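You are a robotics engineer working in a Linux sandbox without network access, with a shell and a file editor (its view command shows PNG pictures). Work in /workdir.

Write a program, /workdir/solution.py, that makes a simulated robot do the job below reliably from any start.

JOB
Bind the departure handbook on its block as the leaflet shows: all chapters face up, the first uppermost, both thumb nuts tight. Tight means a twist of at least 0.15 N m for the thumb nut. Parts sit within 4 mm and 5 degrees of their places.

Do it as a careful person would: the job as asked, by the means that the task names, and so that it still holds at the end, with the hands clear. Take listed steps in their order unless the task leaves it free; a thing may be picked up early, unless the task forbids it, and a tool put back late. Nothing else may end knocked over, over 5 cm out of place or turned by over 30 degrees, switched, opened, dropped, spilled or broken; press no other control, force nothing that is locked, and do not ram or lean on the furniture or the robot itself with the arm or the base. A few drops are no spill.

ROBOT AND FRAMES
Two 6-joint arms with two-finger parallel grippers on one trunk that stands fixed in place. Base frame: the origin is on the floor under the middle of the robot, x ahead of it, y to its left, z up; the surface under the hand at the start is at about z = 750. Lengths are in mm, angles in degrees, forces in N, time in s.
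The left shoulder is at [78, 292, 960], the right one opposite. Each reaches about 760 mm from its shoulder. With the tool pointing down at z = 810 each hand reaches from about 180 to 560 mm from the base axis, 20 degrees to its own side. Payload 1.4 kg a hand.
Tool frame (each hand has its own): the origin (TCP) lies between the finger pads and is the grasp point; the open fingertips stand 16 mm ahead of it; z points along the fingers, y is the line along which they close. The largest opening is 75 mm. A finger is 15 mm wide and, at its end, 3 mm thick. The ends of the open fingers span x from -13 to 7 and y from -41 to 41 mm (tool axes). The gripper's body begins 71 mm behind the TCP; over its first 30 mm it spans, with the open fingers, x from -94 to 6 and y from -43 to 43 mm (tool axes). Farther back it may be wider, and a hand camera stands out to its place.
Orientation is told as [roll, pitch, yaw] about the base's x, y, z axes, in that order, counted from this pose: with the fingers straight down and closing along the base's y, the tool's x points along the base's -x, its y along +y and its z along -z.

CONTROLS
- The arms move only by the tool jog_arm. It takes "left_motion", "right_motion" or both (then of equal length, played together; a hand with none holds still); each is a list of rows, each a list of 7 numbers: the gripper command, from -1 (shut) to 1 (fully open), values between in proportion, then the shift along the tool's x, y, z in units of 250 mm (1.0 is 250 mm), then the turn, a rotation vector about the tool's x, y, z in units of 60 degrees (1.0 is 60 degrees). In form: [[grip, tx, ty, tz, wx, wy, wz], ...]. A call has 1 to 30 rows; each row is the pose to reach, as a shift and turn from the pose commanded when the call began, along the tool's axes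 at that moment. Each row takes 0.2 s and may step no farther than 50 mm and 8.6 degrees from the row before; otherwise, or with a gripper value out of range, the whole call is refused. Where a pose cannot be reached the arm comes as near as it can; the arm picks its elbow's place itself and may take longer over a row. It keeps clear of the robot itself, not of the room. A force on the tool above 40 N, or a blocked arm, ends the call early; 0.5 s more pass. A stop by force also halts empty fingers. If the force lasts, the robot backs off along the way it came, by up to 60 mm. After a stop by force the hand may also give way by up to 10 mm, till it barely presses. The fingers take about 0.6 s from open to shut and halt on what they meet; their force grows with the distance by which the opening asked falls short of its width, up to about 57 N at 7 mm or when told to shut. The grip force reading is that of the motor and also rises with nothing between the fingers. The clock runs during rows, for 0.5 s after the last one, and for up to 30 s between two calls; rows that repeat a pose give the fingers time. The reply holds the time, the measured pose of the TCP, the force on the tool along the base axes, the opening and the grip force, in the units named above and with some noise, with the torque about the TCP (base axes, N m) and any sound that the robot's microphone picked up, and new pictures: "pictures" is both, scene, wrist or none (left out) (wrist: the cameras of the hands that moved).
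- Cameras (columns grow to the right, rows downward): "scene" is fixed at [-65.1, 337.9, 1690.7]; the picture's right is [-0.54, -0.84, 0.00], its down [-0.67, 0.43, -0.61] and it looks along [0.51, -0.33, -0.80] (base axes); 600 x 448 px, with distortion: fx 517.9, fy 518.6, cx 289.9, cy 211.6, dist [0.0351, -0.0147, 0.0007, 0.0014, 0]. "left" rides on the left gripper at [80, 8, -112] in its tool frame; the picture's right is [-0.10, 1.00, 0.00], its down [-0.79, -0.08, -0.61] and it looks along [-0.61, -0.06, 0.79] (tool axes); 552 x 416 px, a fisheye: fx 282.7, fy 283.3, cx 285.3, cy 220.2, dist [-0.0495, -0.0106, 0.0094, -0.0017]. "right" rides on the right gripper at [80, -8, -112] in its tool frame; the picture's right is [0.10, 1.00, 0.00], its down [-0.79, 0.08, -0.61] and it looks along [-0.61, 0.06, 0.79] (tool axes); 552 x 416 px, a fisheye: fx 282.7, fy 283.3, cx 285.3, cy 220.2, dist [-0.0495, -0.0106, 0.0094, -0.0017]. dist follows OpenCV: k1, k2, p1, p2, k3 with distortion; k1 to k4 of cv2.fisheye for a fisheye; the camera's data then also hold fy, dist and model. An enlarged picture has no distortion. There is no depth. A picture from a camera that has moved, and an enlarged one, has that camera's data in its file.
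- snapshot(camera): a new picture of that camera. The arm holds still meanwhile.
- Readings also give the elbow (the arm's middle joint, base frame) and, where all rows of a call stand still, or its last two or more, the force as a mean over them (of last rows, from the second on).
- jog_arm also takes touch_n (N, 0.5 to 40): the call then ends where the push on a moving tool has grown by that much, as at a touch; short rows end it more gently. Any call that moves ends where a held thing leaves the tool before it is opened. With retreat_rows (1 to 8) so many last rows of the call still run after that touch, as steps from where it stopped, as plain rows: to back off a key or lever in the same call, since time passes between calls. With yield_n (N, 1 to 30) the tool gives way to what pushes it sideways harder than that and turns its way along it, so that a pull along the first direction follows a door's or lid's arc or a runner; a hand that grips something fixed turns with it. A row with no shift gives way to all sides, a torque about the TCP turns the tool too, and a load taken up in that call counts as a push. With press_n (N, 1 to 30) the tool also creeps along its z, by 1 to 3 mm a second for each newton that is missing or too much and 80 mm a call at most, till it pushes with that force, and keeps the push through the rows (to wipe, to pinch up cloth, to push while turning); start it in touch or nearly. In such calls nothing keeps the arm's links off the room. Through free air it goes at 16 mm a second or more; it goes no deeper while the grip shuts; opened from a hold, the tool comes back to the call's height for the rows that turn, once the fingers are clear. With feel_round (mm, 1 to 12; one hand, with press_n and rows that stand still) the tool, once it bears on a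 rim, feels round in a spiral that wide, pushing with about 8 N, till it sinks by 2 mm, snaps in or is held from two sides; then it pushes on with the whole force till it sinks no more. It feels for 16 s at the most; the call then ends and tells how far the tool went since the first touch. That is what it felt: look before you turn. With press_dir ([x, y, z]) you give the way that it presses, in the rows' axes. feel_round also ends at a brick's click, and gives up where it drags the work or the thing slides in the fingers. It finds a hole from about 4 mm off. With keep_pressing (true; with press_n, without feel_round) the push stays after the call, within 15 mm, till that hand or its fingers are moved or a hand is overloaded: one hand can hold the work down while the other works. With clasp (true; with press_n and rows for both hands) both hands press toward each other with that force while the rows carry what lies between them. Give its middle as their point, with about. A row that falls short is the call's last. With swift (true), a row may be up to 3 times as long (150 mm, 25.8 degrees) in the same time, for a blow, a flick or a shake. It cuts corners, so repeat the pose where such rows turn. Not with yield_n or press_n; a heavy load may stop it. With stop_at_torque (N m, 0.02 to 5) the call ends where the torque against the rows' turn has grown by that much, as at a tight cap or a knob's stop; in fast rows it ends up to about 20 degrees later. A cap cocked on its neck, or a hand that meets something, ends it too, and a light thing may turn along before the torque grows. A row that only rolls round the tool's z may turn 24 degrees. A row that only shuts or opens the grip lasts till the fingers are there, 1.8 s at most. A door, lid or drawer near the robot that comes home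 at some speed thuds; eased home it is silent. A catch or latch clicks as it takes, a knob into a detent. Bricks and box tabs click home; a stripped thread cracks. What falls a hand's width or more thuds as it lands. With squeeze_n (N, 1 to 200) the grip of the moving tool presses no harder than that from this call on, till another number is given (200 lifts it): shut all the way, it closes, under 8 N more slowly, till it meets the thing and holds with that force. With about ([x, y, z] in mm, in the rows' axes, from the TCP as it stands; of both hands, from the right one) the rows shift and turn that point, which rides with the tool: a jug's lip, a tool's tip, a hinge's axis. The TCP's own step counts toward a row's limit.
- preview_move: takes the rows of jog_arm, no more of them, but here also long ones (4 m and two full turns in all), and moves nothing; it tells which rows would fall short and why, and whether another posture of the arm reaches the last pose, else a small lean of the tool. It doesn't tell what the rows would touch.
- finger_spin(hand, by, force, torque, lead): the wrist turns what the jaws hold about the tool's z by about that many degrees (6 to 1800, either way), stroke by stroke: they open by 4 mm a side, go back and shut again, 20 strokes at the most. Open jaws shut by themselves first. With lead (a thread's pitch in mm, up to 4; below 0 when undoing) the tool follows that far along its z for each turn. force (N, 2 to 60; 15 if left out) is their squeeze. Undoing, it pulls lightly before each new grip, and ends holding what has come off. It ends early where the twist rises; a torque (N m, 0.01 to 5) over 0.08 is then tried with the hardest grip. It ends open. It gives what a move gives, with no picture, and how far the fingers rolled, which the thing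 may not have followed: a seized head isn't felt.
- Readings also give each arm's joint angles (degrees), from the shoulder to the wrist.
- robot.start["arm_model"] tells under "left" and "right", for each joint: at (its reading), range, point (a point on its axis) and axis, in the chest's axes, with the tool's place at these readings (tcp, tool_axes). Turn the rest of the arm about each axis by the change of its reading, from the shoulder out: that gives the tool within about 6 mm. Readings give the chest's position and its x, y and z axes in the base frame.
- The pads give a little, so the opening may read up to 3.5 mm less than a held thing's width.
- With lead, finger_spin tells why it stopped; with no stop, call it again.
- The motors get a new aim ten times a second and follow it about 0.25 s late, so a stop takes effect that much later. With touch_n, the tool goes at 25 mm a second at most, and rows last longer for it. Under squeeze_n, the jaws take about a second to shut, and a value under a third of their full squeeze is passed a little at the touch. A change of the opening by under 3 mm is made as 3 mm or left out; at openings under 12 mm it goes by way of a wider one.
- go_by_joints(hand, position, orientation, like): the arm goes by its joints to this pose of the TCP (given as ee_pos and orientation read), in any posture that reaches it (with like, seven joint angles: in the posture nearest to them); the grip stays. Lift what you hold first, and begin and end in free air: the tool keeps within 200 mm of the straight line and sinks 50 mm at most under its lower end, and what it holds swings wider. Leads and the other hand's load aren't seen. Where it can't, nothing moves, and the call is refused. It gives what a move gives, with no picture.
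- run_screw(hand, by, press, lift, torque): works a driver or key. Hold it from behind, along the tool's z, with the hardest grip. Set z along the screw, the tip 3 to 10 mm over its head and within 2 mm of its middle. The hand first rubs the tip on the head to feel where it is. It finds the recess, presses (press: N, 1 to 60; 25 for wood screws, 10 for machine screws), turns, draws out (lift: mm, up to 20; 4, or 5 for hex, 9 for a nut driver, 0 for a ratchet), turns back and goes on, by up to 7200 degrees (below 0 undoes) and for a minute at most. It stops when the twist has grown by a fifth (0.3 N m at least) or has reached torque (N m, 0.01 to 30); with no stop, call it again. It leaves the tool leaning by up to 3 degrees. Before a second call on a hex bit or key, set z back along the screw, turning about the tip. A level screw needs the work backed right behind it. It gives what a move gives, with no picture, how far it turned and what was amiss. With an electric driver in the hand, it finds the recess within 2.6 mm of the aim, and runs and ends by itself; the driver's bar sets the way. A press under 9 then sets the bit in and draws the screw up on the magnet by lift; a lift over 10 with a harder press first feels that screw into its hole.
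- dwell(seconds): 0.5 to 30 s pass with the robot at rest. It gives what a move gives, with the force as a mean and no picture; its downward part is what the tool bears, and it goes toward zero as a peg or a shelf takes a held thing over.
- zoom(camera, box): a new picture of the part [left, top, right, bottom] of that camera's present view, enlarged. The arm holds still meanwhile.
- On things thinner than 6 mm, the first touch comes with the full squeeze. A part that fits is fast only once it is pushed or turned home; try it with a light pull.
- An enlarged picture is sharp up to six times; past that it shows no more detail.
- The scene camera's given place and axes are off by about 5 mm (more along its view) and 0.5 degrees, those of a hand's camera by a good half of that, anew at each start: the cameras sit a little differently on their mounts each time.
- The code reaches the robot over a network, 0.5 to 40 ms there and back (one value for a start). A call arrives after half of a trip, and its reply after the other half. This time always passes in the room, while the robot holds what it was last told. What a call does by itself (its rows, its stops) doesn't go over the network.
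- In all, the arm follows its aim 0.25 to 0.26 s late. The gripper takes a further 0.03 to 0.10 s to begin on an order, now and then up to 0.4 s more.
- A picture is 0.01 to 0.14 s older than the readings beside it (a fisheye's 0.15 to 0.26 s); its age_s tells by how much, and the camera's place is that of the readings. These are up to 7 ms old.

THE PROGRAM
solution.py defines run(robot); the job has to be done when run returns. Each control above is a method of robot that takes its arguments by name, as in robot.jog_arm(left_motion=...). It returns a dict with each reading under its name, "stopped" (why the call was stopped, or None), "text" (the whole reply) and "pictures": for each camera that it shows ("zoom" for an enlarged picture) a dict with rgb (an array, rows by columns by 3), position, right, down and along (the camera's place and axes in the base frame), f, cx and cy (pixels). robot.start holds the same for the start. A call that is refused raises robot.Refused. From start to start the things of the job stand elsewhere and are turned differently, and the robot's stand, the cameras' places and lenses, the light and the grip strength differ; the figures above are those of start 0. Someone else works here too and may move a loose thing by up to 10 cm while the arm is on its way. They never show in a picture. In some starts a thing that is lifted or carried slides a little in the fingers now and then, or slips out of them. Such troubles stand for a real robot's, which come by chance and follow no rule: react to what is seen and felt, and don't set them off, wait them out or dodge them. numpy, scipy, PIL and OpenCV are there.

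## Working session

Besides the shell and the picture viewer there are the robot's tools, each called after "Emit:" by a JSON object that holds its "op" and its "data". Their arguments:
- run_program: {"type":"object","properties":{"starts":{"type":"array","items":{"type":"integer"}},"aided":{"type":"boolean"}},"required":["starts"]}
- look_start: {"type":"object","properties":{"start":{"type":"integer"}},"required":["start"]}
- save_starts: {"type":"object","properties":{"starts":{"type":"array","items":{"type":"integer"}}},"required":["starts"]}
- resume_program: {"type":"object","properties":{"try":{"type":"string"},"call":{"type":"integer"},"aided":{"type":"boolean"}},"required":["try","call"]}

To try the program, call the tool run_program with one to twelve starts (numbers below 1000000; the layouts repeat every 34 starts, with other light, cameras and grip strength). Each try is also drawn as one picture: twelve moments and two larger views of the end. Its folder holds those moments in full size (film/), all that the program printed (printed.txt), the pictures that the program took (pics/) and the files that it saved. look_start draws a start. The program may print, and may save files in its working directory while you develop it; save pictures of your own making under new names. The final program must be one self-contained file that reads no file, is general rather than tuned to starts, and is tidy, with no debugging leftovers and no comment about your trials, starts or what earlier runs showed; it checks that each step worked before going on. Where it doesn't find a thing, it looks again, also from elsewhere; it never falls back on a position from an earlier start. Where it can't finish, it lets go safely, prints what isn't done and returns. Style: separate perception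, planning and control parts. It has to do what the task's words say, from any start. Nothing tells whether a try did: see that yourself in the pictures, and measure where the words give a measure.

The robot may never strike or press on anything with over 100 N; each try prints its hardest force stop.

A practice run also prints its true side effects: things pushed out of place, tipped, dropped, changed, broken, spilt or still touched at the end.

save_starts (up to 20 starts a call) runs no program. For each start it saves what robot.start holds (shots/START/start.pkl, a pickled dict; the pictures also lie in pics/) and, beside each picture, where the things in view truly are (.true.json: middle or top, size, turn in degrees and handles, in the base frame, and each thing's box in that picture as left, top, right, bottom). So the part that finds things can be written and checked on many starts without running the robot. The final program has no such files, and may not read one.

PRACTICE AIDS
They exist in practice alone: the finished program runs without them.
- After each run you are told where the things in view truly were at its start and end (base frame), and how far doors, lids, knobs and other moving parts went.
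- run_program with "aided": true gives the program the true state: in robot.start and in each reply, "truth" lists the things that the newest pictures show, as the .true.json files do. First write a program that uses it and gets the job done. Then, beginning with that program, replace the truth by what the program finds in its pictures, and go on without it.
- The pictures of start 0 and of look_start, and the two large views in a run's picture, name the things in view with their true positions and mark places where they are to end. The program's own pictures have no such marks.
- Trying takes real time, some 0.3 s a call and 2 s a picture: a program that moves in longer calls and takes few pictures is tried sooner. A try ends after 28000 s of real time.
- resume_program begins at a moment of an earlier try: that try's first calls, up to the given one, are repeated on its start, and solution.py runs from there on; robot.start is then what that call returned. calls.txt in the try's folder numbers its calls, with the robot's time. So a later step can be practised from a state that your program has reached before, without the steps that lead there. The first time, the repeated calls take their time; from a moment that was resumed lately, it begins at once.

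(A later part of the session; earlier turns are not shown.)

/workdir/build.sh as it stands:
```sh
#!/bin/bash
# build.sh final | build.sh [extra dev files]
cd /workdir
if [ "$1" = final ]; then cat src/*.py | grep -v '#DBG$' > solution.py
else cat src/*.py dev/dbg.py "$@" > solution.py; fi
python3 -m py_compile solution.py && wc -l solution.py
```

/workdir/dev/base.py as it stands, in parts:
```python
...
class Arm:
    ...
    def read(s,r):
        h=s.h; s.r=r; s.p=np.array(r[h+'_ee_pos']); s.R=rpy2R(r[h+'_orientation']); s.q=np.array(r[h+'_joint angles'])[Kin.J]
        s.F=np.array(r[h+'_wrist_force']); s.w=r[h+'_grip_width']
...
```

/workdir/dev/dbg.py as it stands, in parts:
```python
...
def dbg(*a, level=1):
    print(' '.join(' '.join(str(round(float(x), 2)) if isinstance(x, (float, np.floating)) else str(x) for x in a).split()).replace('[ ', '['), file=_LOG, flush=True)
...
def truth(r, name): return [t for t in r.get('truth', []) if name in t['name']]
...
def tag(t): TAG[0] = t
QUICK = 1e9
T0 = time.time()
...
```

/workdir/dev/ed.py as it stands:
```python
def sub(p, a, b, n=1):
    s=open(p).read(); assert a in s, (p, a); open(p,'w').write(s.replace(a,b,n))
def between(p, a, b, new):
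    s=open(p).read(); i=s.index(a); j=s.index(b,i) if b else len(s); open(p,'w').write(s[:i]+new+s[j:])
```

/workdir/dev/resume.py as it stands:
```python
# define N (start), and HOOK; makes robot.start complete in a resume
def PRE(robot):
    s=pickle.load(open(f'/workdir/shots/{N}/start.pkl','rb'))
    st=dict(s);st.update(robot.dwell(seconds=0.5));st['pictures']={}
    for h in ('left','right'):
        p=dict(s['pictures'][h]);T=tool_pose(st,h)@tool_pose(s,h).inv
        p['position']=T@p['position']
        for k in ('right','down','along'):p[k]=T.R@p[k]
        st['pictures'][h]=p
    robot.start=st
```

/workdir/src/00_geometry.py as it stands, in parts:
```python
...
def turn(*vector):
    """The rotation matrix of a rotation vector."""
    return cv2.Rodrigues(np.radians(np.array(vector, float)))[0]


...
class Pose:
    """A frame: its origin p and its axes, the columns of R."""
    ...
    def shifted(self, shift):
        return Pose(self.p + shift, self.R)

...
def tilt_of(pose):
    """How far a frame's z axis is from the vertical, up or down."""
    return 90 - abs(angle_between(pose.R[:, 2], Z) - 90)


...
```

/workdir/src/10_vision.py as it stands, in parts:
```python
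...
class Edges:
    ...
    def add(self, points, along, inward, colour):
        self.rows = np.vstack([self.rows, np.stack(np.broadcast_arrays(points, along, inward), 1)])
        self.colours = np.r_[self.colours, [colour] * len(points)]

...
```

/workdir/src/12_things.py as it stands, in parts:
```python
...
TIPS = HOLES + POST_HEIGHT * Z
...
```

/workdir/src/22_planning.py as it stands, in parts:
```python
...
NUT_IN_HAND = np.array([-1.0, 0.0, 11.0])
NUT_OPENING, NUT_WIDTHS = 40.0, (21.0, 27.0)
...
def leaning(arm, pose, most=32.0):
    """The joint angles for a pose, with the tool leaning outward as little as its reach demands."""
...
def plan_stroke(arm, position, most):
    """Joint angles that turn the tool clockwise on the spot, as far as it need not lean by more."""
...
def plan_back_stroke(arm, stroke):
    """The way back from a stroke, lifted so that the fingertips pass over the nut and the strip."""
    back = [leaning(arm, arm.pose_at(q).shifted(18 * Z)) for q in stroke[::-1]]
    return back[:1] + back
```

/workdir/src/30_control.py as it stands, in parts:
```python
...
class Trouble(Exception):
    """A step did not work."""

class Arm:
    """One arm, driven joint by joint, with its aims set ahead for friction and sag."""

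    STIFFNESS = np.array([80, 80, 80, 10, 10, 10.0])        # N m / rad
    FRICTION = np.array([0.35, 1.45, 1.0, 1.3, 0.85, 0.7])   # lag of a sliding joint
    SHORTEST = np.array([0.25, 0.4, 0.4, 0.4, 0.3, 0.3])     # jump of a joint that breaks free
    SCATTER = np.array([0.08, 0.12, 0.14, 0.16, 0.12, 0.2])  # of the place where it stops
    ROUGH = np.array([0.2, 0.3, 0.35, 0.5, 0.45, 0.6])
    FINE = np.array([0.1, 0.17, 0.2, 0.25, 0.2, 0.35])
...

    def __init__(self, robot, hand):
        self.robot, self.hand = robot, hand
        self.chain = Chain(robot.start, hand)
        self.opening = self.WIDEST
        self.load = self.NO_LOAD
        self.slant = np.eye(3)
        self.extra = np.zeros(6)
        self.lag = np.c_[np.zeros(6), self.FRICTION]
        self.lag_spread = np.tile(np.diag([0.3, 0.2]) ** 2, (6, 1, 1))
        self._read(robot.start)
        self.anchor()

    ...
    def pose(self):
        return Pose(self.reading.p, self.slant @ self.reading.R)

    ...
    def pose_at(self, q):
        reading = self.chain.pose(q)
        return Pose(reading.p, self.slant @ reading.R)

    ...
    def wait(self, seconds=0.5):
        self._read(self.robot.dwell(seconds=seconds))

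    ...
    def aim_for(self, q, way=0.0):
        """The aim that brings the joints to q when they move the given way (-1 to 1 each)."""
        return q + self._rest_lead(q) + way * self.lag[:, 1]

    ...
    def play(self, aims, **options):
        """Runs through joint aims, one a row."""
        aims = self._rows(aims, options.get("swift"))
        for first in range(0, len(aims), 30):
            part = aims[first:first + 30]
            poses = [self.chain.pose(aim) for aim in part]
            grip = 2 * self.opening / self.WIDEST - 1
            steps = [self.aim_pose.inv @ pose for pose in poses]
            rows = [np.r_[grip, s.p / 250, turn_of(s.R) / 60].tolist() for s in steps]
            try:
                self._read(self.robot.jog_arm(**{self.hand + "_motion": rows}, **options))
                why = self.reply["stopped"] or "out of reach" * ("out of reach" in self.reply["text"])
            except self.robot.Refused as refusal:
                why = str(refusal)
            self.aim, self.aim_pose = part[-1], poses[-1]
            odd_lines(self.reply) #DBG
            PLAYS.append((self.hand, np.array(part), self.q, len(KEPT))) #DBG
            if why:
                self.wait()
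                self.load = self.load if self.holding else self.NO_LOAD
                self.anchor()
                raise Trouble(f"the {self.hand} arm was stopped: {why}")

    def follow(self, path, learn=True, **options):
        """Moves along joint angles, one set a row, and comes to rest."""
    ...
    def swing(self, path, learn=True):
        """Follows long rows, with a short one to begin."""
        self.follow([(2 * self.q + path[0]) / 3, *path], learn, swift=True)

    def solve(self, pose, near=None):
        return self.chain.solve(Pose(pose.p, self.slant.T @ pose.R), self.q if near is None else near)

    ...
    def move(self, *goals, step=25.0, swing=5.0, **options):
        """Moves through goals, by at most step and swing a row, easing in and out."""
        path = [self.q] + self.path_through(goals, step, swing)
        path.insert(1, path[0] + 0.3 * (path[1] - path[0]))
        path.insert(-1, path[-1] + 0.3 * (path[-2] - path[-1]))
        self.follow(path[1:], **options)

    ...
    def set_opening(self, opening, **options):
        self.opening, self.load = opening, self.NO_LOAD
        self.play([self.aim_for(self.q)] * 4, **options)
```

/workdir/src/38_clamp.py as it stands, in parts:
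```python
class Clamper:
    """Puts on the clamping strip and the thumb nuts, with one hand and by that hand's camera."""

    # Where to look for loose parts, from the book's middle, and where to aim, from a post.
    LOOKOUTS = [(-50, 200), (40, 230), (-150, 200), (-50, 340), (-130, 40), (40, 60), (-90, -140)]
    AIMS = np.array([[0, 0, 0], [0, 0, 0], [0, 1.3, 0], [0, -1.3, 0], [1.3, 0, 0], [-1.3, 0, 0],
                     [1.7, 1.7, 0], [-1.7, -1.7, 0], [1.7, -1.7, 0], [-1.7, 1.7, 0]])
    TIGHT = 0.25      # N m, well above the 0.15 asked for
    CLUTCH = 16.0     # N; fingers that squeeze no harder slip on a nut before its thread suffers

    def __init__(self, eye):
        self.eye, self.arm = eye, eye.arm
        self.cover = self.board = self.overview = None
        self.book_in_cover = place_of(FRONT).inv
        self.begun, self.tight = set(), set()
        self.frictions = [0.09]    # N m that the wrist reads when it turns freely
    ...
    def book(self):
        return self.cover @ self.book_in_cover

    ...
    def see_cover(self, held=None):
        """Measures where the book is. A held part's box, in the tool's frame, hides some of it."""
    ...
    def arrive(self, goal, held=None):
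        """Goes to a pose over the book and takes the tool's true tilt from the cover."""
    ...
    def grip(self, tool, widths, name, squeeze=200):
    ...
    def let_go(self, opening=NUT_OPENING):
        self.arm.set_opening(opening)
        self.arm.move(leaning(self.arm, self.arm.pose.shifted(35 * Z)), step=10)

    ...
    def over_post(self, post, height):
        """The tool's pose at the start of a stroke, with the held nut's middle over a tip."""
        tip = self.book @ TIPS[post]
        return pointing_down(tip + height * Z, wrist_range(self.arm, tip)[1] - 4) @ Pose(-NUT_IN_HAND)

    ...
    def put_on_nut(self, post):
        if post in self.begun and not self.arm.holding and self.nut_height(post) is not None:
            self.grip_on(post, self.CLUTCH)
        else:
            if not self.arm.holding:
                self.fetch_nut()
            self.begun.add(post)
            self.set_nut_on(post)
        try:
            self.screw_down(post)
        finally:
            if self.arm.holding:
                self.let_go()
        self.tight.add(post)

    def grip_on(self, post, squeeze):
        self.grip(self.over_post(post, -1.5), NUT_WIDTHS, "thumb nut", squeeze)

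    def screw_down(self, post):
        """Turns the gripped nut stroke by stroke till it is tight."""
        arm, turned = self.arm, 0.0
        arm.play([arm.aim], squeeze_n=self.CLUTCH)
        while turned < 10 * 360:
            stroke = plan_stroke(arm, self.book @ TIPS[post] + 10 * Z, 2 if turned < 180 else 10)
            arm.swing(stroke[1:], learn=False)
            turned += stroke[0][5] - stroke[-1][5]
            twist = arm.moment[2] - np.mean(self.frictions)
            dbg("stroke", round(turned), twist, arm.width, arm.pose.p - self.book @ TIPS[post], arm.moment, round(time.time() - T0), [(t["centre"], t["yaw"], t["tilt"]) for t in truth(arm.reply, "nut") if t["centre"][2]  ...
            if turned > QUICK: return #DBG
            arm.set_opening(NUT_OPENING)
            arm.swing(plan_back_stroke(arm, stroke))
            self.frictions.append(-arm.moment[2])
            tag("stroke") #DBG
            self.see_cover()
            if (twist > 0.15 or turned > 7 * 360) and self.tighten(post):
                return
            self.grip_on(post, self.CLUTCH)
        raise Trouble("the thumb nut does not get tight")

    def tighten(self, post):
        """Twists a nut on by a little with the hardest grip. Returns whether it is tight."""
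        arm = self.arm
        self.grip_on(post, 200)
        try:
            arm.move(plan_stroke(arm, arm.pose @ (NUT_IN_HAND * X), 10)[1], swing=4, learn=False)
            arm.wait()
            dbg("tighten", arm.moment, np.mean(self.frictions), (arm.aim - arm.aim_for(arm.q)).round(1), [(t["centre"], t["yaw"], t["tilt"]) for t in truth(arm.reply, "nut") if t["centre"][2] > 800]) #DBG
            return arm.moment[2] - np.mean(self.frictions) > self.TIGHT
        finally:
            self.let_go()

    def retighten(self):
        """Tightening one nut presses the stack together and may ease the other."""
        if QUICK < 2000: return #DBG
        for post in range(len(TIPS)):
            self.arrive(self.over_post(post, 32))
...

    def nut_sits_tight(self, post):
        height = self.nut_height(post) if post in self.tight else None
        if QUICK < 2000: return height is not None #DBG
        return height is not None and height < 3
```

```bash
cd /workdir && cat dev/e11.py | cut -c1-260; grep -l stop_at_torque runs/*/solution.py; cat runs/023_start3/log.txt | cut -c1-200 | head -40; awk '$2>588 && $2<620' runs/026_start33/calls.txt | tr '\n' ';'
```

```text
def go(robot):
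    B=boot(robot,3,(409,117,813),(-.3,-1.5,0));L,E=B.left,B.left_eye;R=B.right
    E.mount=Pose([4,2.5,-7.7],turn(0,.2,0));E.balance=np.array([.93,.99,.94])
    N=Pose([-1.8,0.1,11.8],TOOL_DOWN);cover=Pose([406.2,118,841.3],turn(0,0,-.7));tip=np.array([-39.2,62.7,16.5]);point=N@(0,0,-7)
    t0=time.time()
    def tell(w):dbg(w,round(time.time()-t0),L.reply['time_s'],'H',(L.pose@point-cover@tip).round(1),'lag',(L.aim-L.aim_for(L.q)).round(1),'q6',L.q[5],L.width,L.reply['left_gripper_force'],L.force,L.reply['left_moment'],[(t['centre'],t['yaw'],t['tilt']) for t i
    E.look()
    axis=cover@tip
    def at(yaw,z):return Pose([*axis[:2],z],turn(0,0,yaw)@TOOL_DOWN)
    def arc(a,b,z0,z1,step):
        n=int(abs(a-b)/step)+1;sh=np.r_[0.15/n,0.5/n,np.linspace(0,1,n+1)[1:-1],1-.4/n,1];q=L.q;path=[]
        for s in sh:q=L.joints_for(at(a+s*(b-a),z0+s*(z1-z0)),q);path.append(q)
        return path
    L.set_opening(40);z=L.pose.p[2]
    L.follow(arc(-115,-60,z,axis[2]+8,22),swift=True);tell('back');tag('down');E.look();E.close_up(L.pose@N.p,46)
    L.set_opening(0,squeeze_n=200);tell('shut')
    for d in (1,1,1.5,1.5,2,2,2,3,3,3,4,4,5,5,6,7,8,10,12):
        q=L.joints_for(Pose(L.pose.p,turn(0,0,-d)@L.pose.R))
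        L.follow([(L.q+q)/2,q],learn=False);tell(f'twist {d}');dbg([(t['centre'],t['yaw']) for t in truth(L.reply,'block')])
back 8 686.7 H [-1.2 0.6 -12.1] lag [-0.4 1.4 -1.1 1.3 -0.5 0.8] q6 -35.02 39.9 0.1 [-6.3 1.2 0.1] [0.0, -0.1, -0.08] [([367.0, 181.0, 855.0], -91.0, 0)]
shut 17 688.2 H [0.1 1. -11.9] lag [0. 0. 0. 0.2 -0.2 -0. ] q6 -34.97 23.6 59.0 [0.2 -0.6 0.4] [0.1, -0.05, -0.03] [([367.0, 181.0, 855.0], -91.0, 0)]
twist 1 25 689.5 H [0.3 -0.4 -11.5] lag [0.2 -1.3 1.1 -0.9 -0.1 -1.5] q6 -35.09 23.6 59.2 [6. -3.6 0.1] [0.05, 0.07, 0.15] [([367.0, 181.0, 855.0], -91.0, 0)]
[([408.0, 120.0, 782.0], -90.0)]
twist 1 30 690.9 H [0.3 -0.7 -11.5] lag [0.5 -1.3 1.1 -1. 0. -1.6] q6 -35.09 23.6 59.6 [6.9 -3. -0.1] [0.06, 0.08, 0.15] [([367.0, 181.0, 855.0], -91.0, 0)]
[([408.0, 120.0, 782.0], -90.0)]
twist 1.5 35 692.2 H [0.3 -0.8 -11.5] lag [0.5 -1.4 1.1 -1.2 -0. -1.8] q6 -35.28 23.6 58.6 [8.1 -2.2 0.8] [0.06, 0.29, 0.22] [([367.0, 181.0, 855.0], -91.0, 0)]
[([408.0, 120.0, 782.0], -90.0)]
twist 1.5 41 693.6 H [0.4 -0.7 -11.5] lag [0.5 -1.4 1.2 -1.3 -0.1 -1.9] q6 -35.39 23.6 59.0 [6.4 -3.4 0. ] [0.03, 0.03, 0.19] [([367.0, 181.0, 855.0], -91.0, 0)]
[([408.0, 120.0, 782.0], -90.0)]
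twist 2 46 694.9 H [0.4 -0.8 -11.5] lag [0.5 -1.5 1.3 -1.3 -0.1 -2.3] q6 -35.55 23.6 59.0 [7.6 -4.1 0.1] [0.06, 0.01, 0.24] [([367.0, 181.0, 855.0], -91.0, 0)]
[([408.0, 120.0, 782.0], -90.0)]
twist 2 51 696.3 H [0.4 -0.7 -11.5] lag [0.6 -1.4 1.1 -1.1 -0.1 -2.3] q6 -35.74 23.6 59.5 [7.6 -4.1 -0.6] [0.13, 0.21, 0.3] [([367.0, 181.0, 855.0], -91.0, 0)]
[([408.0, 120.0, 782.0], -90.0)]
twist 2 57 697.6 H [0.5 -0.7 -11.5] lag [0.6 -1.5 1.3 -1.3 -0.2 -2.3] q6 -35.92 23.6 58.9 [7.7 -4.9 0.5] [0.13, 0.12, 0.24] [([367.0, 181.0, 855.0], -91.0, 0)]
[([408.0, 120.0, 782.0], -90.0)]
twist 3 62 699.0 H [0.6 -0.8 -11.6] lag [0.7 -1.6 1.4 -1.3 -0.1 -3. ] q6 -36.35 23.6 59.3 [7.3 -4.9 0.1] [0.23, -0.06, 0.38] [([368.0, 181.0, 855.0], -92.0, 0)]
[([408.0, 120.0, 782.0], -90.0)]
twist 3 68 700.3 H [0.7 -0.7 -11.6] lag [0.7 -1.6 1.5 -1.4 -0.2 -3. ] q6 -36.77 23.6 59.3 [6. -3.9 0.1] [0.23, -0.11, 0.32] [([368.0, 181.0, 855.0], -92.0, 0)]
[([408.0, 120.0, 782.0], -90.0)]
twist 3 76 701.6 H [0.8 -0.6 -11.6] lag [0.7 -1.5 1.3 -1.2 -0.2 -3. ] q6 -37.17 23.6 59.1 [6.6 -4.1 0.5] [0.25, -0.08, 0.35] [([368.0, 181.0, 855.0], -92.0, 0)]
[([408.0, 120.0, 782.0], -90.0)]
twist 4 85 703.0 H [1. -0.9 -11.6] lag [0.6 -1.6 1.5 -1.3 -0.3 -3.1] q6 -38.36 23.6 58.5 [6.3 -4.7 0.6] [0.2, -0.05, 0.39] [([368.0, 181.0, 855.0], -94.0, 0)]
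[([408.0, 120.0, 782.0], -90.0)]
twist 4 94 704.3 H [1.1 -0.8 -11.6] lag [0.7 -1.5 1.4 -1.2 -0.4 -3.1] q6 -39.58 23.6 58.5 [7.6 -2.7 1.1] [0.2, 0.02, 0.4] [([368.0, 181.0, 855.0], -95.0, 0)]
[([408.0, 120.0, 782.0], -90.0)]
twist 5 102 705.7 H [1.1 -0.9 -11.6] lag [0.6 -1.5 1.3 -1.2 -0.5 -3.1] q6 -41.71 23.6 59.1 [7.4 -3.5 0.5] [0.13, 0.04, 0.38] [([368.0, 181.0, 855.0], -97.0, 0)]
[([408.0, 120.0, 782.0], -90.0)]
twist 5 111 707.0 H [1.1 -1.1 -11.7] lag [0.7 -1.6 1.4 -1.3 -0.5 -3.2] q6 -43.79 23.6 59.0 [8. -4.1 1. ] [0.25, 0.02, 0.41] [([368.0, 181.0, 855.0], -99.0, 0)]
[([408.0, 120.0, 782.0], -90.0)]
twist 6 120 708.4 H [1.2 -1.1 -11.8] lag [0.7 -1.6 1.4 -1.2 -0.6 -3.4] q6 -46.58 23.6 58.9 [7. -3.5 0.8] [0.22, -0.21, 0.38] [([368.0, 181.0, 855.0], -102.0, 0)]
[([408.0, 120.0, 782.0], -90.0)]
twist 7 128 709.7 H [1. -1.2 -11.8] lag [0.7 -1.6 1.4 -1.2 -0.6 -3.4] q6 -50.37 23.6 59.4 [7. -4.3 0.6] [0.18, -0.13, 0.39] [([368.0, 181.0, 855.0], -105.0, 0)]
[([408.0, 120.0, 782.0], -90.0)]
twist 8 136 711.1 H [1.1 -0.9 -12.1] lag [0.8 -1.5 1.3 -1.1 -0.5 -3.3] q6 -55.2 23.4 59.2 [5.8 -3.9 0.7] [0.21, -0.17, 0.42] [([368.0, 181.0, 855.0], -110.0, 0)]
[([408.0, 120.0, 782.0], -90.0)]
twist 10 145 712.4 H [1. -0.9 -12.1] lag [0.8 -1.4 1.2 -1. -0.4 -3.3] q6 -62.08 23.4 58.5 [8.1 -3.8 0.8] [0.15, 0.02, 0.43] [([368.0, 181.0, 855.0], -116.0, 0)]
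[([408.0, 120.0, 782.0], -90.0)]
twist 12 154 713.8 H [0.9 -0.3 -12.2] lag [0.8 -1.5 1.3 -1.1 -0.5 -3.3] q6 -71.0 23.2 58.7 [6.2 -3.6 0.4] [0.12, -0.06, 0.39] [([368.0, 181.0, 855.0], -120.0, 0)]
[([408.0, 120.0, 782.0], -90.0)]
339 589.2 s jog_arm;340 592.8 s jog_arm;341 592.8 s snapshot;342 594.9 s jog_arm;343 597.0 s jog_arm;344 598.4 s jog_arm;345 601.6 s jog_arm;346 603.0 s jog_arm;347 606.5 s jog_arm;348 606.6 s snapshot;349 608.8 s jog_arm;350 610.1 s jog_arm;351 614.5 s jog_arm;352 615.5 s dwell;353 616.3 s go_by_joints;354 617.6 s jog_arm;355 619.2 s jog_arm;
```

```bash
cd /workdir && grep -m2 calibrate runs/026_start33/log.txt; python3 - <<'EOF'
exec(open('/workdir/dev/ed.py').read())
p='src/30_control.py'
between(p,'    def swing(','    def solve(','''    def swing(self, path, **options):
        """Follows long rows, with shorter ones to begin and to end."""
        path = [self.q, *path]
        self.follow([(2 * path[0] + path[1]) / 3, *path[1:-1], (path[-2] + 3 * path[-1]) / 4, path[-1]],
                    swift=True, **options)

''')
EOF
cat > dev/e14.py <<'EOF'
N=33
def HOOK(robot,S,C,steps):
    C.arm.slant=turn(-1.5,1.7,0);C.eye.mount=Pose([-2.5,-.6,3.9],turn(.1,.1,-.1));C.eye.balance=np.array([.92,.99,1.02]);C.arm.opening=40
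    C.cover=Pose([503.2,110,845.1],turn(0,0,-3.9));C.book_in_cover=Pose([1.1,-.1,-29.5],turn(0,0,.4));arm=C.arm
    def tell(w):dbg(w,round(time.time()-T0),'H',(arm.pose@(NUT_IN_HAND*X)-C.book@TIPS[0]).round(1),'q6',arm.q[5],arm.width,arm.force,arm.moment,[(t['centre'],t['yaw']) for t in truth(arm.reply,'nut') if t['centre'][2]>800])
    tell('start')
    for k in range(3):
        C.grip(C.over_post(0,-3),NUT_WIDTHS,'nut',16);tell('grip')
        stroke=plan_stroke(arm,C.book@TIPS[0]+8*Z,10)
        try:arm.swing(stroke[1:],learn=False,stop_at_torque=0.1)
        except Trouble as e:dbg(e)
        tell('stroke')
        arm.set_opening(40);tell('open')
        arm.swing(plan_back_stroke(arm,[q for q in stroke if q[5]>arm.q[5]+5]+[arm.q]));tell('back');C.see_cover()
    for tq in (.2,.2,.25):
        C.grip(C.over_post(0,-3),NUT_WIDTHS,'nut',200);tell('grip')
        try:arm.move(*plan_stroke(arm,arm.pose@(NUT_IN_HAND*X),10)[1:4],swing=5,learn=False,stop_at_torque=tq)
        except Trouble as e:dbg(e)
        tell('twist');C.let_go()
    raise SystemExit
EOF
./build.sh dev/resume.py dev/e14.py
```

```text
calibrate right [0.94 0.98 0.99] [0.2 1.8 1.2] [0. -0. -0.1] 0.95
calibrate left [0.92 1. 1.03] [-2. -0.6 3.9] [0.1 0.1 -0.1] 0.98
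1884 solution.py
```

Emit:
{"op": "resume_program", "data": {"try": "026_start33", "call": 343, "aided": true}}

```text
start 33: the program ran to its end; ended at 678 s after 53 calls; force stops 0; side effects: none; picture: runs/027_start33/film.png
truly, at the start (base frame, mm): daily life chapter middle [529.0, -338.0, 835.0], turned 142.0 degrees; enrolment chapter middle [509.0, -220.0, 835.0], turned 131.0 degrees; insurance chapter middle [540.0, -397.0, 835.0], turned 116.0 degrees; bank chapter middle [519.0, -279.0, 835.0], turned 100.0 degrees; housing chapter middle [504.0, -190.0, 835.0], turned 83.0 degrees; flight chapter middle [535.0, -368.0, 835.0], turned 69.0 degrees; visa chapter middle [514.0, -249.0, 835.0], turned 58.0 degrees; front cover middle [524.0, -308.0, 830.0], turned 100.0 degrees; clamping strip middle [549.0, 292.0, 772.0], turned -101.0 degrees; thumb nut middle [549.0, 332.0, 765.0], turned 7.0 degrees; thumb nut middle [623.0, 367.0, 762.0], turned -78.0 degrees; fastener board middle [554.0, 317.0, 760.0], turned -101.0 degrees; chapter sorter middle [522.0, -294.0, 778.0], turned -80.0 degrees; back cover middle [508.0, 119.0, 835.0], turned -90.0 degrees
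truly, at the end (base frame, mm): daily life chapter middle [507.0, 113.0, 815.0], turned -91.0 degrees; enrolment chapter middle [507.0, 113.0, 819.0], turned -91.0 degrees; insurance chapter middle [506.0, 113.0, 823.0], turned -91.0 degrees; bank chapter middle [507.0, 114.0, 827.0], turned -91.0 degrees; housing chapter middle [507.0, 114.0, 831.0], turned -91.0 degrees; flight chapter middle [506.0, 114.0, 835.0], turned -91.0 degrees; visa chapter middle [506.0, 113.0, 839.0], turned -91.0 degrees; front cover middle [506.0, 119.0, 843.0], turned -91.0 degrees; clamping strip middle [509.0, 180.0, 846.0], turned -90.0 degrees; thumb nut middle [549.0, 332.0, 765.0], turned 7.0 degrees; thumb nut middle [469.0, 181.0, 855.0], turned 66.0 degrees; back cover middle [508.0, 119.0, 835.0], turned -90.0 degrees; binding block middle [508.0, 120.0, 782.0], turned -90.0 degrees; fastener board middle [554.0, 317.0, 760.0], turned -101.0 degrees; chapter sorter middle [522.0, -294.0, 778.0], turned -80.0 degrees; leaflet middle [842.0, 131.0, 883.0], turned -99.0 degrees
```

```bash
cd /workdir; grep -v ^trim runs/027_start33/log.txt | cut -c1-250
```

```text
start 988 H [-0.1 2.2 9. ] q6 105.51 39.8 [0.3 0.4 -0.2] [0.03 0.01 0.02] [([468.0, 181.0, 856.0], -22.0)]
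shut 23.9 [-0.4 1.2 -0.6] [-0.4 0.5 -0.1]
grip 994 H [-1.2 0.3 8.6] q6 106.05 23.9 [-0.3 0.2 0.5] [-0.04 0.15 -0.02] [([469.0, 181.0, 856.0], -22.0)]
REPLY 607.9 stopped in row 14 (left hand): the torque grew by the amount asked; the commanded pose is now the measured one
the left arm was stopped: stopped in row 14 (left hand): the torque grew by the amount asked; the commanded pose is now the measured one
stroke 1033 H [3.4 -1.3 10.3] q6 -107.66 23.9 [0.5 0. 0.7] [-0.05 0. -0.04] [([469.0, 181.0, 855.0], 115.0)]
open 1035 H [3.3 -2.3 10.2] q6 -107.63 40.0 [2.4 -0.8 0.8] [-0.01 0.09 -0.02] [([469.0, 181.0, 856.0], 115.0)]
back 1040 H [-2.4 -2.3 20.5] q6 110.16 40.0 [9.9 -2.5 0.5] [0.02 0.14 -0.09] [([469.0, 181.0, 856.0], 115.0)]
cover [502.5 110.4 846.2] [-1.2 -0.2 -4.6] 0.77
shut 23.7 [0.3 0.7 -2.7] [0.1 0.1 0. ]
grip 1054 H [-0.7 -0.3 10.7] q6 106.16 23.7 [1.3 0.3 -0.1] [-0.08 0.18 -0.04] [([469.0, 181.0, 856.0], 115.0)]
REPLY 626.0 stopped in row 3 (left hand): the torque grew by the amount asked; the commanded pose is now the measured one
the left arm was stopped: stopped in row 3 (left hand): the torque grew by the amount asked; the commanded pose is now the measured one
stroke 1074 H [-0.9 -0.9 10.5] q6 95.01 23.7 [0.9 0.2 0.7] [0.07 -0.17 0.01] [([469.0, 181.0, 855.0], 104.0)]
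open 1078 H [-1. -1.2 10.5] q6 95.1 39.6 [0.5 -0.5 -0.5] [-0.06 0.03 0. ] [([469.0, 181.0, 855.0], 104.0)]
back 1079 H [-0.6 0.3 25. ] q6 109.99 39.6 [10. -1.7 0.8] [-0.03 0.15 -0.07] [([469.0, 181.0, 855.0], 104.0)]
cover [501.6 109.9 846.1] [-1.1 -0.2 -4.8] 0.81
shut 24.2 [-1.1 0.1 -2.3] [-0. 0.2 -0.4]
grip 1086 H [-0.2 1.1 10.3] q6 106.29 24.2 [0. 0.1 0.2] [0.04 0.18 -0.04] [([469.0, 181.0, 855.0], 104.0)]
REPLY 636.1 stopped in row 3 (left hand): the torque grew by the amount asked; the commanded pose is now the measured one
the left arm was stopped: stopped in row 3 (left hand): the torque grew by the amount asked; the commanded pose is now the measured one
stroke 1104 H [-0.8 -0.2 9.2] q6 90.97 23.7 [0.4 -0.6 0.6] [0.07 -0.01 -0.03] [([469.0, 181.0, 855.0], 98.0)]
open 1108 H [-1. 0.1 9.1] q6 90.98 39.8 [-1.3 -0.3 -0.2] [-0.07 -0.01 0.03] [([469.0, 181.0, 855.0], 98.0)]
back 1110 H [-0.9 0.6 25.9] q6 110.29 39.8 [9.5 -0.4 0.5] [0.07 0.14 -0.08] [([469.0, 181.0, 855.0], 98.0)]
cover [501.3 110.5 846.5] [-1.3 -0.1 -4.9] 0.72
shut 23.9 [-0.4 0.3 -0.2] [-0. -0.1 0. ]
grip 1117 H [-0.4 0.3 8.2] q6 106.12 23.9 [-2.7 0.6 0.1] [-0.07 0.01 -0.01] [([469.0, 181.0, 855.0], 98.0)]
REPLY 646.2 stopped in row 3 (left hand): the torque grew by the amount asked; the commanded pose is now the measured one
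the left arm was stopped: stopped in row 3 (left hand): the torque grew by the amount asked; the commanded pose is now the measured one
twist 1133 H [-0.1 1.3 8.4] q6 100.97 23.9 [-1.1 0.1 -0.3] [0.01 -0.36 -0.01] [([469.0, 181.0, 855.0], 93.0)]
shut 23.7 [-1.3 0.5 -0.3] [-0.2 -0.1 -0.1]
grip 1149 H [-0.6 1.2 8.3] q6 106.09 23.7 [0.6 0.1 0.4] [0.02 0.08 0.03] [([469.0, 181.0, 855.0], 93.0)]
REPLY 661.8 stopped in row 7 (left hand): the torque grew by the amount asked; the commanded pose is now the measured one
the left arm was stopped: stopped in row 7 (left hand): the torque grew by the amount asked; the commanded pose is now the measured one
twist 1172 H [0.1 2.5 7.8] q6 84.82 23.7 [6.7 -0.6 1.2] [-0.07 -0.24 0.04] [([469.0, 181.0, 855.0], 72.0)]
shut 23.5 [-1.4 0.2 1.7] [-0.6 -0.3 -0.1]
grip 1184 H [-0.3 1.3 6.3] q6 106.11 23.5 [2.9 -0.1 0.1] [-0.04 -0.04 -0.06] [([469.0, 181.0, 855.0], 72.0)]
REPLY 672.5 stopped in row 4 (left hand): the torque grew by the amount asked; the commanded pose is now the measured one
the left arm was stopped: stopped in row 4 (left hand): the torque grew by the amount asked; the commanded pose is now the measured one
twist 1203 H [-0.1 2.6 6. ] q6 99.92 23.5 [1.7 0.2 0.9] [0.06 -0.41 0.06] [([469.0, 181.0, 855.0], 66.0)]
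```

```bash
cd /workdir && python3 - <<'EOF'
exec(open('/workdir/dev/ed.py').read())
p='src/38_clamp.py'
between(p,'    def grip_on(','    def nut_sits_tight','''    def grip_on(self, post, squeeze):
        self.grip(self.over_post(post, -2.5), NUT_WIDTHS, "thumb nut", squeeze)

    def screw_down(self, post):
        """Runs the gripped nut down stroke by stroke, and tightens it once it resists."""
        arm, turned = self.arm, 0.0
        arm.play([arm.aim], squeeze_n=self.LIGHT_GRIP)
        while turned < 11 * 360:
            stroke = plan_stroke(arm, self.book @ TIPS[post] + 8 * Z, 2 if turned < 180 else 10)
            try:
                arm.swing(stroke[1:], learn=False, stop_at_torque=self.SEATED)
                resists = False
            except Resisted:
                resists = True
            turned += max(stroke[0][5] - arm.q[5], 45)
            dbg("stroke", round(turned), resists, arm.width, arm.pose.p - self.book @ TIPS[post], tilt_of(arm.pose), arm.moment, round(time.time() - T0), [(t["centre"], t["yaw"], t["tilt"]) for t in truth(arm.reply, "nut") if t["centre"][2] > 800]) #DBG
            if turned > QUICK: return #DBG
            arm.set_opening(NUT_OPENING)
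            arm.swing(plan_back_stroke(arm, stroke))
            self.frictions.append(-arm.moment[2])
            tag("stroke") #DBG
            self.see_cover()
            if resists and self.tighten(post):
                return
            self.grip_on(post, self.LIGHT_GRIP)
        raise Trouble("the thumb nut does not get tight")

    def tighten(self, post):
        """Twists a seated nut on bit by bit with the hardest grip. Returns whether it got tight."""
        arm, twists = self.arm, [0.0]
        self.grip_on(post, 200)
        try:
            for q in plan_stroke(arm, arm.pose @ (NUT_IN_HAND * X), 10)[1:7]:
                arm.move(q, learn=False)
                arm.wait()
                twists.append(arm.moment[2] - np.mean(self.frictions))
                dbg("tighten", twists[-1], np.mean(self.frictions), arm.q[5], arm.width, (arm.aim - arm.aim_for(arm.q)).round(1), [(t["centre"], t["yaw"]) for t in truth(arm.reply, "nut") if t["centre"][2] > 800]) #DBG
                if twists[-1] > self.TIGHT + 0.05 or min(twists[-2:]) > self.TIGHT:
                    return True
                if twists[-1] < self.SEATED / 3:
                    break
            return False
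        finally:
            self.let_go()

    def retighten(self):
        """Tightening one nut presses the stack together and may ease the other."""
        if QUICK < 2000: return #DBG
        for post in range(len(TIPS)):
            self.arrive(self.over_post(post, 32))
            if not self.tighten(post):
                self.put_on_nut(post)

''')
between(p,'    TIGHT = 0.25','    def __init__','''    SEATED, TIGHT = 0.12, 0.22    # N m; the second leaves a margin over the 0.15 asked for
    LIGHT_GRIP = 16.0             # N

''')
sub(p,'self.CLUTCH','self.LIGHT_GRIP')
p='src/22_planning.py'
sub(p,'''    back = [leaning(arm, arm.pose_at(q).shifted(18 * Z)) for q in stroke[::-1]]
    return back[:1] + back
''','''    back = [arm.q, arm.q] + [q for q in stroke[:0:-1] if q[5] > arm.q[5] + 5] + stroke[:1]
    return [leaning(arm, arm.pose_at(q).shifted(18 * Z)) for q in back]
''')
p='src/30_control.py'
sub(p,'class Arm:','''class Resisted(Trouble):
    """A turn has met the torque at which it was to stop."""


class Arm:''')
sub(p,'''                raise Trouble(f"the {self.hand} arm was stopped: {why}")''','''                kind = Resisted if "torque grew" in why else Trouble
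                raise kind(f"the {self.hand} arm was stopped: {why}")''')
EOF
cat > dev/e15.py <<'EOF'
N=33
def HOOK(robot,S,C,steps):
    C.arm.slant=turn(-1.5,1.7,0);C.eye.mount=Pose([-2.,-.6,3.9],turn(.1,.1,-.1));C.eye.balance=np.array([.92,1,1.03]);C.arm.opening=40
    C.cover=Pose([503.2,110,845.1],turn(0,0,-3.9));C.book_in_cover=Pose([1.1,-.1,-29.5],turn(0,0,.4));C.begun.add(0);S.book=C.book
    return steps[11:]
EOF
./build.sh dev/resume.py dev/e15.py
```

```text
1883 solution.py
```

Emit:
{"op": "resume_program", "data": {"try": "026_start33", "call": 343, "aided": true}}

```text
start 33: the program ran to its end; ended at 1028 s after 240 calls; force stops 0; side effects: none; picture: runs/028_start33/film.png
truly, at the start (base frame, mm): daily life chapter middle [529.0, -338.0, 835.0], turned 142.0 degrees; enrolment chapter middle [509.0, -220.0, 835.0], turned 131.0 degrees; insurance chapter middle [540.0, -397.0, 835.0], turned 116.0 degrees; bank chapter middle [519.0, -279.0, 835.0], turned 100.0 degrees; housing chapter middle [504.0, -190.0, 835.0], turned 83.0 degrees; flight chapter middle [535.0, -368.0, 835.0], turned 69.0 degrees; visa chapter middle [514.0, -249.0, 835.0], turned 58.0 degrees; front cover middle [524.0, -308.0, 830.0], turned 100.0 degrees; clamping strip middle [549.0, 292.0, 772.0], turned -101.0 degrees; thumb nut middle [549.0, 332.0, 765.0], turned 7.0 degrees; thumb nut middle [623.0, 367.0, 762.0], turned -78.0 degrees; fastener board middle [554.0, 317.0, 760.0], turned -101.0 degrees; chapter sorter middle [522.0, -294.0, 778.0], turned -80.0 degrees; back cover middle [508.0, 119.0, 835.0], turned -90.0 degrees
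truly, at the end (base frame, mm): daily life chapter middle [506.0, 113.0, 815.0], turned -91.0 degrees; enrolment chapter middle [506.0, 114.0, 819.0], turned -91.0 degrees; insurance chapter middle [506.0, 114.0, 823.0], turned -91.0 degrees; bank chapter middle [506.0, 114.0, 827.0], turned -91.0 degrees; housing chapter middle [507.0, 114.0, 831.0], turned -91.0 degrees; flight chapter middle [506.0, 114.0, 835.0], turned -91.0 degrees; visa chapter middle [506.0, 114.0, 839.0], turned -91.0 degrees; front cover middle [506.0, 119.0, 842.0], turned -91.0 degrees; clamping strip middle [508.0, 180.0, 846.0], turned -90.0 degrees; thumb nut middle [548.0, 181.0, 855.0], turned -9.0 degrees; thumb nut middle [468.0, 181.0, 855.0], turned -65.0 degrees; chapter sorter middle [522.0, -294.0, 778.0], turned -80.0 degrees; fastener board middle [554.0, 317.0, 760.0], turned -101.0 degrees; back cover middle [508.0, 119.0, 835.0], turned -90.0 degrees; binding block middle [508.0, 120.0, 782.0], turned -90.0 degrees
The handbook is bound.
```

```bash
cd /workdir; grep -v -E "^trim|^spots|cover|REPLY.*torque" runs/028_start33/log.txt | cut -c1-200 | sed 's/\.0\b//g'
```

```text
===== screw on the near thumb nut 598.8 4
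seated [-0.6 -1.1 1.8] [1.5 0.2 -0. ] 0.86
shut 24.2 [0.4 -0.7 1.1] [0.5 -0.3 -0.1]
stroke 218 False 23.9 [6.13 -0.88 9.41] 1.83 [-0.04 0.14 0.12] 56 [([468, 181, 856], 116, 0)]
shut 23.7 [2. 1.3 -1.3] [-0.1 -0.3 -0. ]
stroke 341 True 23.7 [-0.38 1.35 9.24] 1.07 [-0.11 -0.01 -0.01] 106 [([467, 180, 855], -14, 0)]
shut 23.2 [-0.3 0.7 -0.9] [-0.1 -0.1 0. ]
tighten 0.33 0.08 88.65 23 [-0.1 1.5 -1.1 0.8 -0.4 -2.8] [([468, 180, 855], -27)]
seated [-0.1 -0.9 1.6] [1.6 0. 0. ] 0.88
===== screw on the far thumb nut 647.9 153
board [557.5 320.7 756.6] [0.5 0.5 -14.4] 0.97
nut [549.66 335.66 769.72] 1.95 0.9
nut [545.36 333.48 765.15] 1.97 0.98 yaw 50.16 lean 0
shut 23.9 [0.1 -1.2 1.2] [0.1 -0.3 0.2]
held [-2.07 0.21 9.6 ] 2.74 0.78
off [-1.32 -3.91 3.91] miss 4.28
off [2.35 0.75 5.85] miss 1.63
off [1.13 0.7 7.62] miss 0.96
off [0.34 0.92 7.34] miss 1.48
off [1.24 0.77 5.17] miss 1
off [-0.43 0.65 -3.29] miss 0.56
off [0.35 -1.86 5.7 ] miss 1.79
off [0.12 0.98 1.17] miss 1.02
DOWN [0. 0. 0.] [-0.24 -0.71 -5.95] [-13.5 2.6 3.3]
stroke 52 True 24.4 [3.43 3.75 13.18] 1.73 [-0.02 -0.15 0.01] 309 [([548, 180, 860], 7, 0), ([468, 180, 855], -27, 0)]
shut 24.2 [3.1 -1.4 -3.3] [0.4 0.3 0.1]
tighten 0.01 0.07 87.97 23.9 [-0.1 1.7 -1.1 0.5 0.1 -1.4] [([549, 181, 860], -12), ([469, 181, 855], -27)]
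shut 23.9 [-0.1 -0.8 1.9] [-0.1 -0.3 -0.2]
stroke 108 False 23.7 [4.69 5.77 8.35] 2.01 [-0.05 -0.29 0.07] 391 [([549, 181, 860], -64, 0), ([469, 181, 855], -27, 0)]
shut 23.7 [0. 0.6 1. ] [-0.1 -0.2 -0.2]
stroke 165 False 23.7 [2.24 4.24 8.22] 2.01 [-0.01 0.15 0.07] 425 [([549, 181, 860], -115, 0), ([469, 181, 855], -27, 0)]
shut 24.2 [1.6 0.5 -1. ] [0.2 0.1 -0.2]
stroke 221 False 24.2 [2.96 3.57 10.87] 2.04 [0.07 0.27 0.11] 454 [([549, 181, 859], -164, 0), ([469, 181, 855], -27, 0)]
shut 24.2 [1. 1.3 1.4] [-0. 0.2 0.1]
stroke 441 False 23.7 [5.57 1.62 9.36] 1.44 [0.05 0.3 0.09] 499 [([548, 181, 859], -20, 0), ([468, 181, 855], -27, 0)]
shut 23.7 [-0.6 1. 1.3] [-0.8 0.2 -0.2]
stroke 662 False 23.7 [3.57 -0.79 9.62] 0.93 [-0.02 0.06 0.09] 553 [([547, 181, 859], 126, 0), ([467, 181, 855], -27, 0)]
shut 23.9 [1.6 0.3 2. ] [-0. 0.2 0.4]
stroke 815 True 23.9 [7.85 10.28 10. ] 4.26 [-0.06 0.3 0.01] 610 [([548, 180, 858], -32, 0), ([468, 180, 855], -27, 0)]
shut 23.7 [-0.9 0.6 -1. ] [0.1 -0. -0.1]
tighten 0.03 0.07 87.62 23.7 [-0. 1.8 -1.4 1.3 -0.1 -0.9] [([548, 180, 858], -49), ([468, 181, 855], -27)]
shut 24.2 [0.4 -0.4 -2.6] [-0.1 0.1 0.3]
stroke 1036 False 23.9 [6.05 2.05 13.47] 1.74 [-0.08 0.04 0.05] 709 [([548, 180, 858], 83, 0), ([468, 181, 855], -27, 0)]
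shut 25.1 [-0.3 1.1 0.3] [-0.3 -0.1 -0.1]
stroke 1256 False 23.7 [5.41 2.69 9.68] 1.09 [-0.05 0.11 0.04] 748 [([548, 180, 857], -143, 0), ([468, 181, 855], -27, 0)]
shut 24.6 [1.5 0.1 -0.2] [0.3 0.1 0.3]
stroke 1476 False 24.6 [7.22 3.08 9.92] 1.73 [-0.06 -0.13 0.06] 807 [([548, 180, 857], 16, 0), ([468, 180, 855], -27, 0)]
shut 24.2 [-0.3 -0.2 -0.1] [-0.2 0.2 -0.1]
stroke 1696 False 23.7 [6.14 1.21 10.72] 1.1 [-0.12 -0.09 0.05] 867 [([548, 181, 856], 161, 0), ([468, 181, 855], -27, 0)]
shut 23.9 [1.2 0.5 -1.9] [0.1 0.1 0.1]
stroke 1916 False 23.7 [6.12 0.7 12.37] 1.66 [-0.04 -0.16 0.09] 917 [([547, 181, 856], -54, 0), ([467, 181, 855], -27, 0)]
shut 24.4 [0. -0.3 -0.7] [0.4 0.1 -0.2]
stroke 2136 False 24.4 [6.08 1.09 11. ] 1.44 [0.05 0.09 0.21] 974 [([548, 180, 855], 97, 0), ([468, 180, 855], -27, 0)]
shut 24.6 [-2.9 -0.7 2.9] [-0.4 0.2 -0.4]
stroke 2181 True 24.4 [-0. 0.33 4.78] 0.83 [0.08 -0.32 0.02] 1052 [([547, 181, 855], 93, 0), ([467, 181, 855], -27, 0)]
shut 23.7 [-1.1 -0.1 -1.1] [-0.2 0.1 -0.2]
tighten 0.21 0.07 88.7 23.7 [0.1 1.9 -1.5 1.2 0.3 -2.2] [([548, 181, 855], 75), ([468, 181, 855], -27)]
tighten 0.2 0.07 66.53 23.7 [1. 1.2 0.3 0.7 -0.1 -2.5] [([548, 181, 855], 53), ([468, 181, 855], -27)]
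tighten 0.3 0.07 44.59 23.7 [1.2 1.5 -0.1 -0.3 -0.9 -2.5] [([548, 181, 855], 30), ([468, 181, 855], -27)]
seated [0.4 -0.9 1.7] [2.1 0.5 -0. ] 0.91
===== try both thumb nuts again 979.1 1145
shut 23.7 [-0.1 -0.7 -1.7] [0.4 -0.2 0. ]
tighten 0.25 0.07 88.02 23.7 [-0.1 1.6 -1.1 1. -0.9 -2.3] [([548, 181, 855], 30), ([468, 181, 855], -44)]
tighten 0.3 0.07 66.23 23.7 [0.6 1.6 -1.3 1. -0.4 -2.9] [([548, 181, 855], 30), ([468, 181, 855], -65)]
shut 23.2 [0.1 0.7 2.1] [-0.3 -0.4 -0. ]
tighten 0.24 0.07 88.47 23.2 [0. 1. -0.3 0.5 -0.6 -2. ] [([548, 181, 855], 13), ([468, 181, 855], -65)]
tighten 0.27 0.07 66.55 23.2 [0.9 0.9 0. 0.9 -0.1 -2.6] [([548, 181, 855], -9), ([468, 181, 855], -65)]
```

```bash
cd /workdir; echo "QUICK=100" > dev/quick.py; ./build.sh dev/quick.py; cat > dev/sum.sh <<'EOF'
#!/bin/bash
# sum.sh run-prefix : short digest of each try's log
for d in /workdir/runs/$1*; do echo "## $(basename $d)  real $(grep ===== $d/log.txt | tail -1 | awk '{print $NF}')s  aligns $(grep -c '^align [0-9]' $d/log.txt) dips $(grep -c '^down [0-9]' $d/log.txt) DOWN $(grep -c ^DOWN $d/log.txt) strokes $(grep -c '^stroke [0-9]' $d/log.txt)"
python3 - $d/log.txt <<'PY'
import sys,re
m={}
for l in open(sys.argv[1]):
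    w=l.split()
    k='cover' if len(w)>1 and w[1]=='cover' else w[0]
    if k in('sorter','book','posts','lies','cover','strip','held','seated','calibrate'):m[k]=min(m.get(k,9),float(w[-1]))
    if 'bias' in w:m['face']=min(m.get('face',9),float(w[w.index('bias')-1]))
    if k=='nut' and 'yaw' in w:m['nut']=min(m.get('nut',9),float(w[w.index('yaw')-1]))
print(' min support',' '.join(f'{k} {v}' for k,v in m.items()))
print(' twists',' '.join(l.split()[1] if l.startswith('tighten') else '|' for l in open(sys.argv[1]) if l.startswith('tighten') or 'thumb nut' in l and '=====' in l))
PY
grep -E "REPLY|TROUBLE" $d/log.txt | grep -v "torque grew" | cut -c1-130 | uniq | head -8; done
EOF
chmod +x dev/sum.sh
```

```text
1869 solution.py
```

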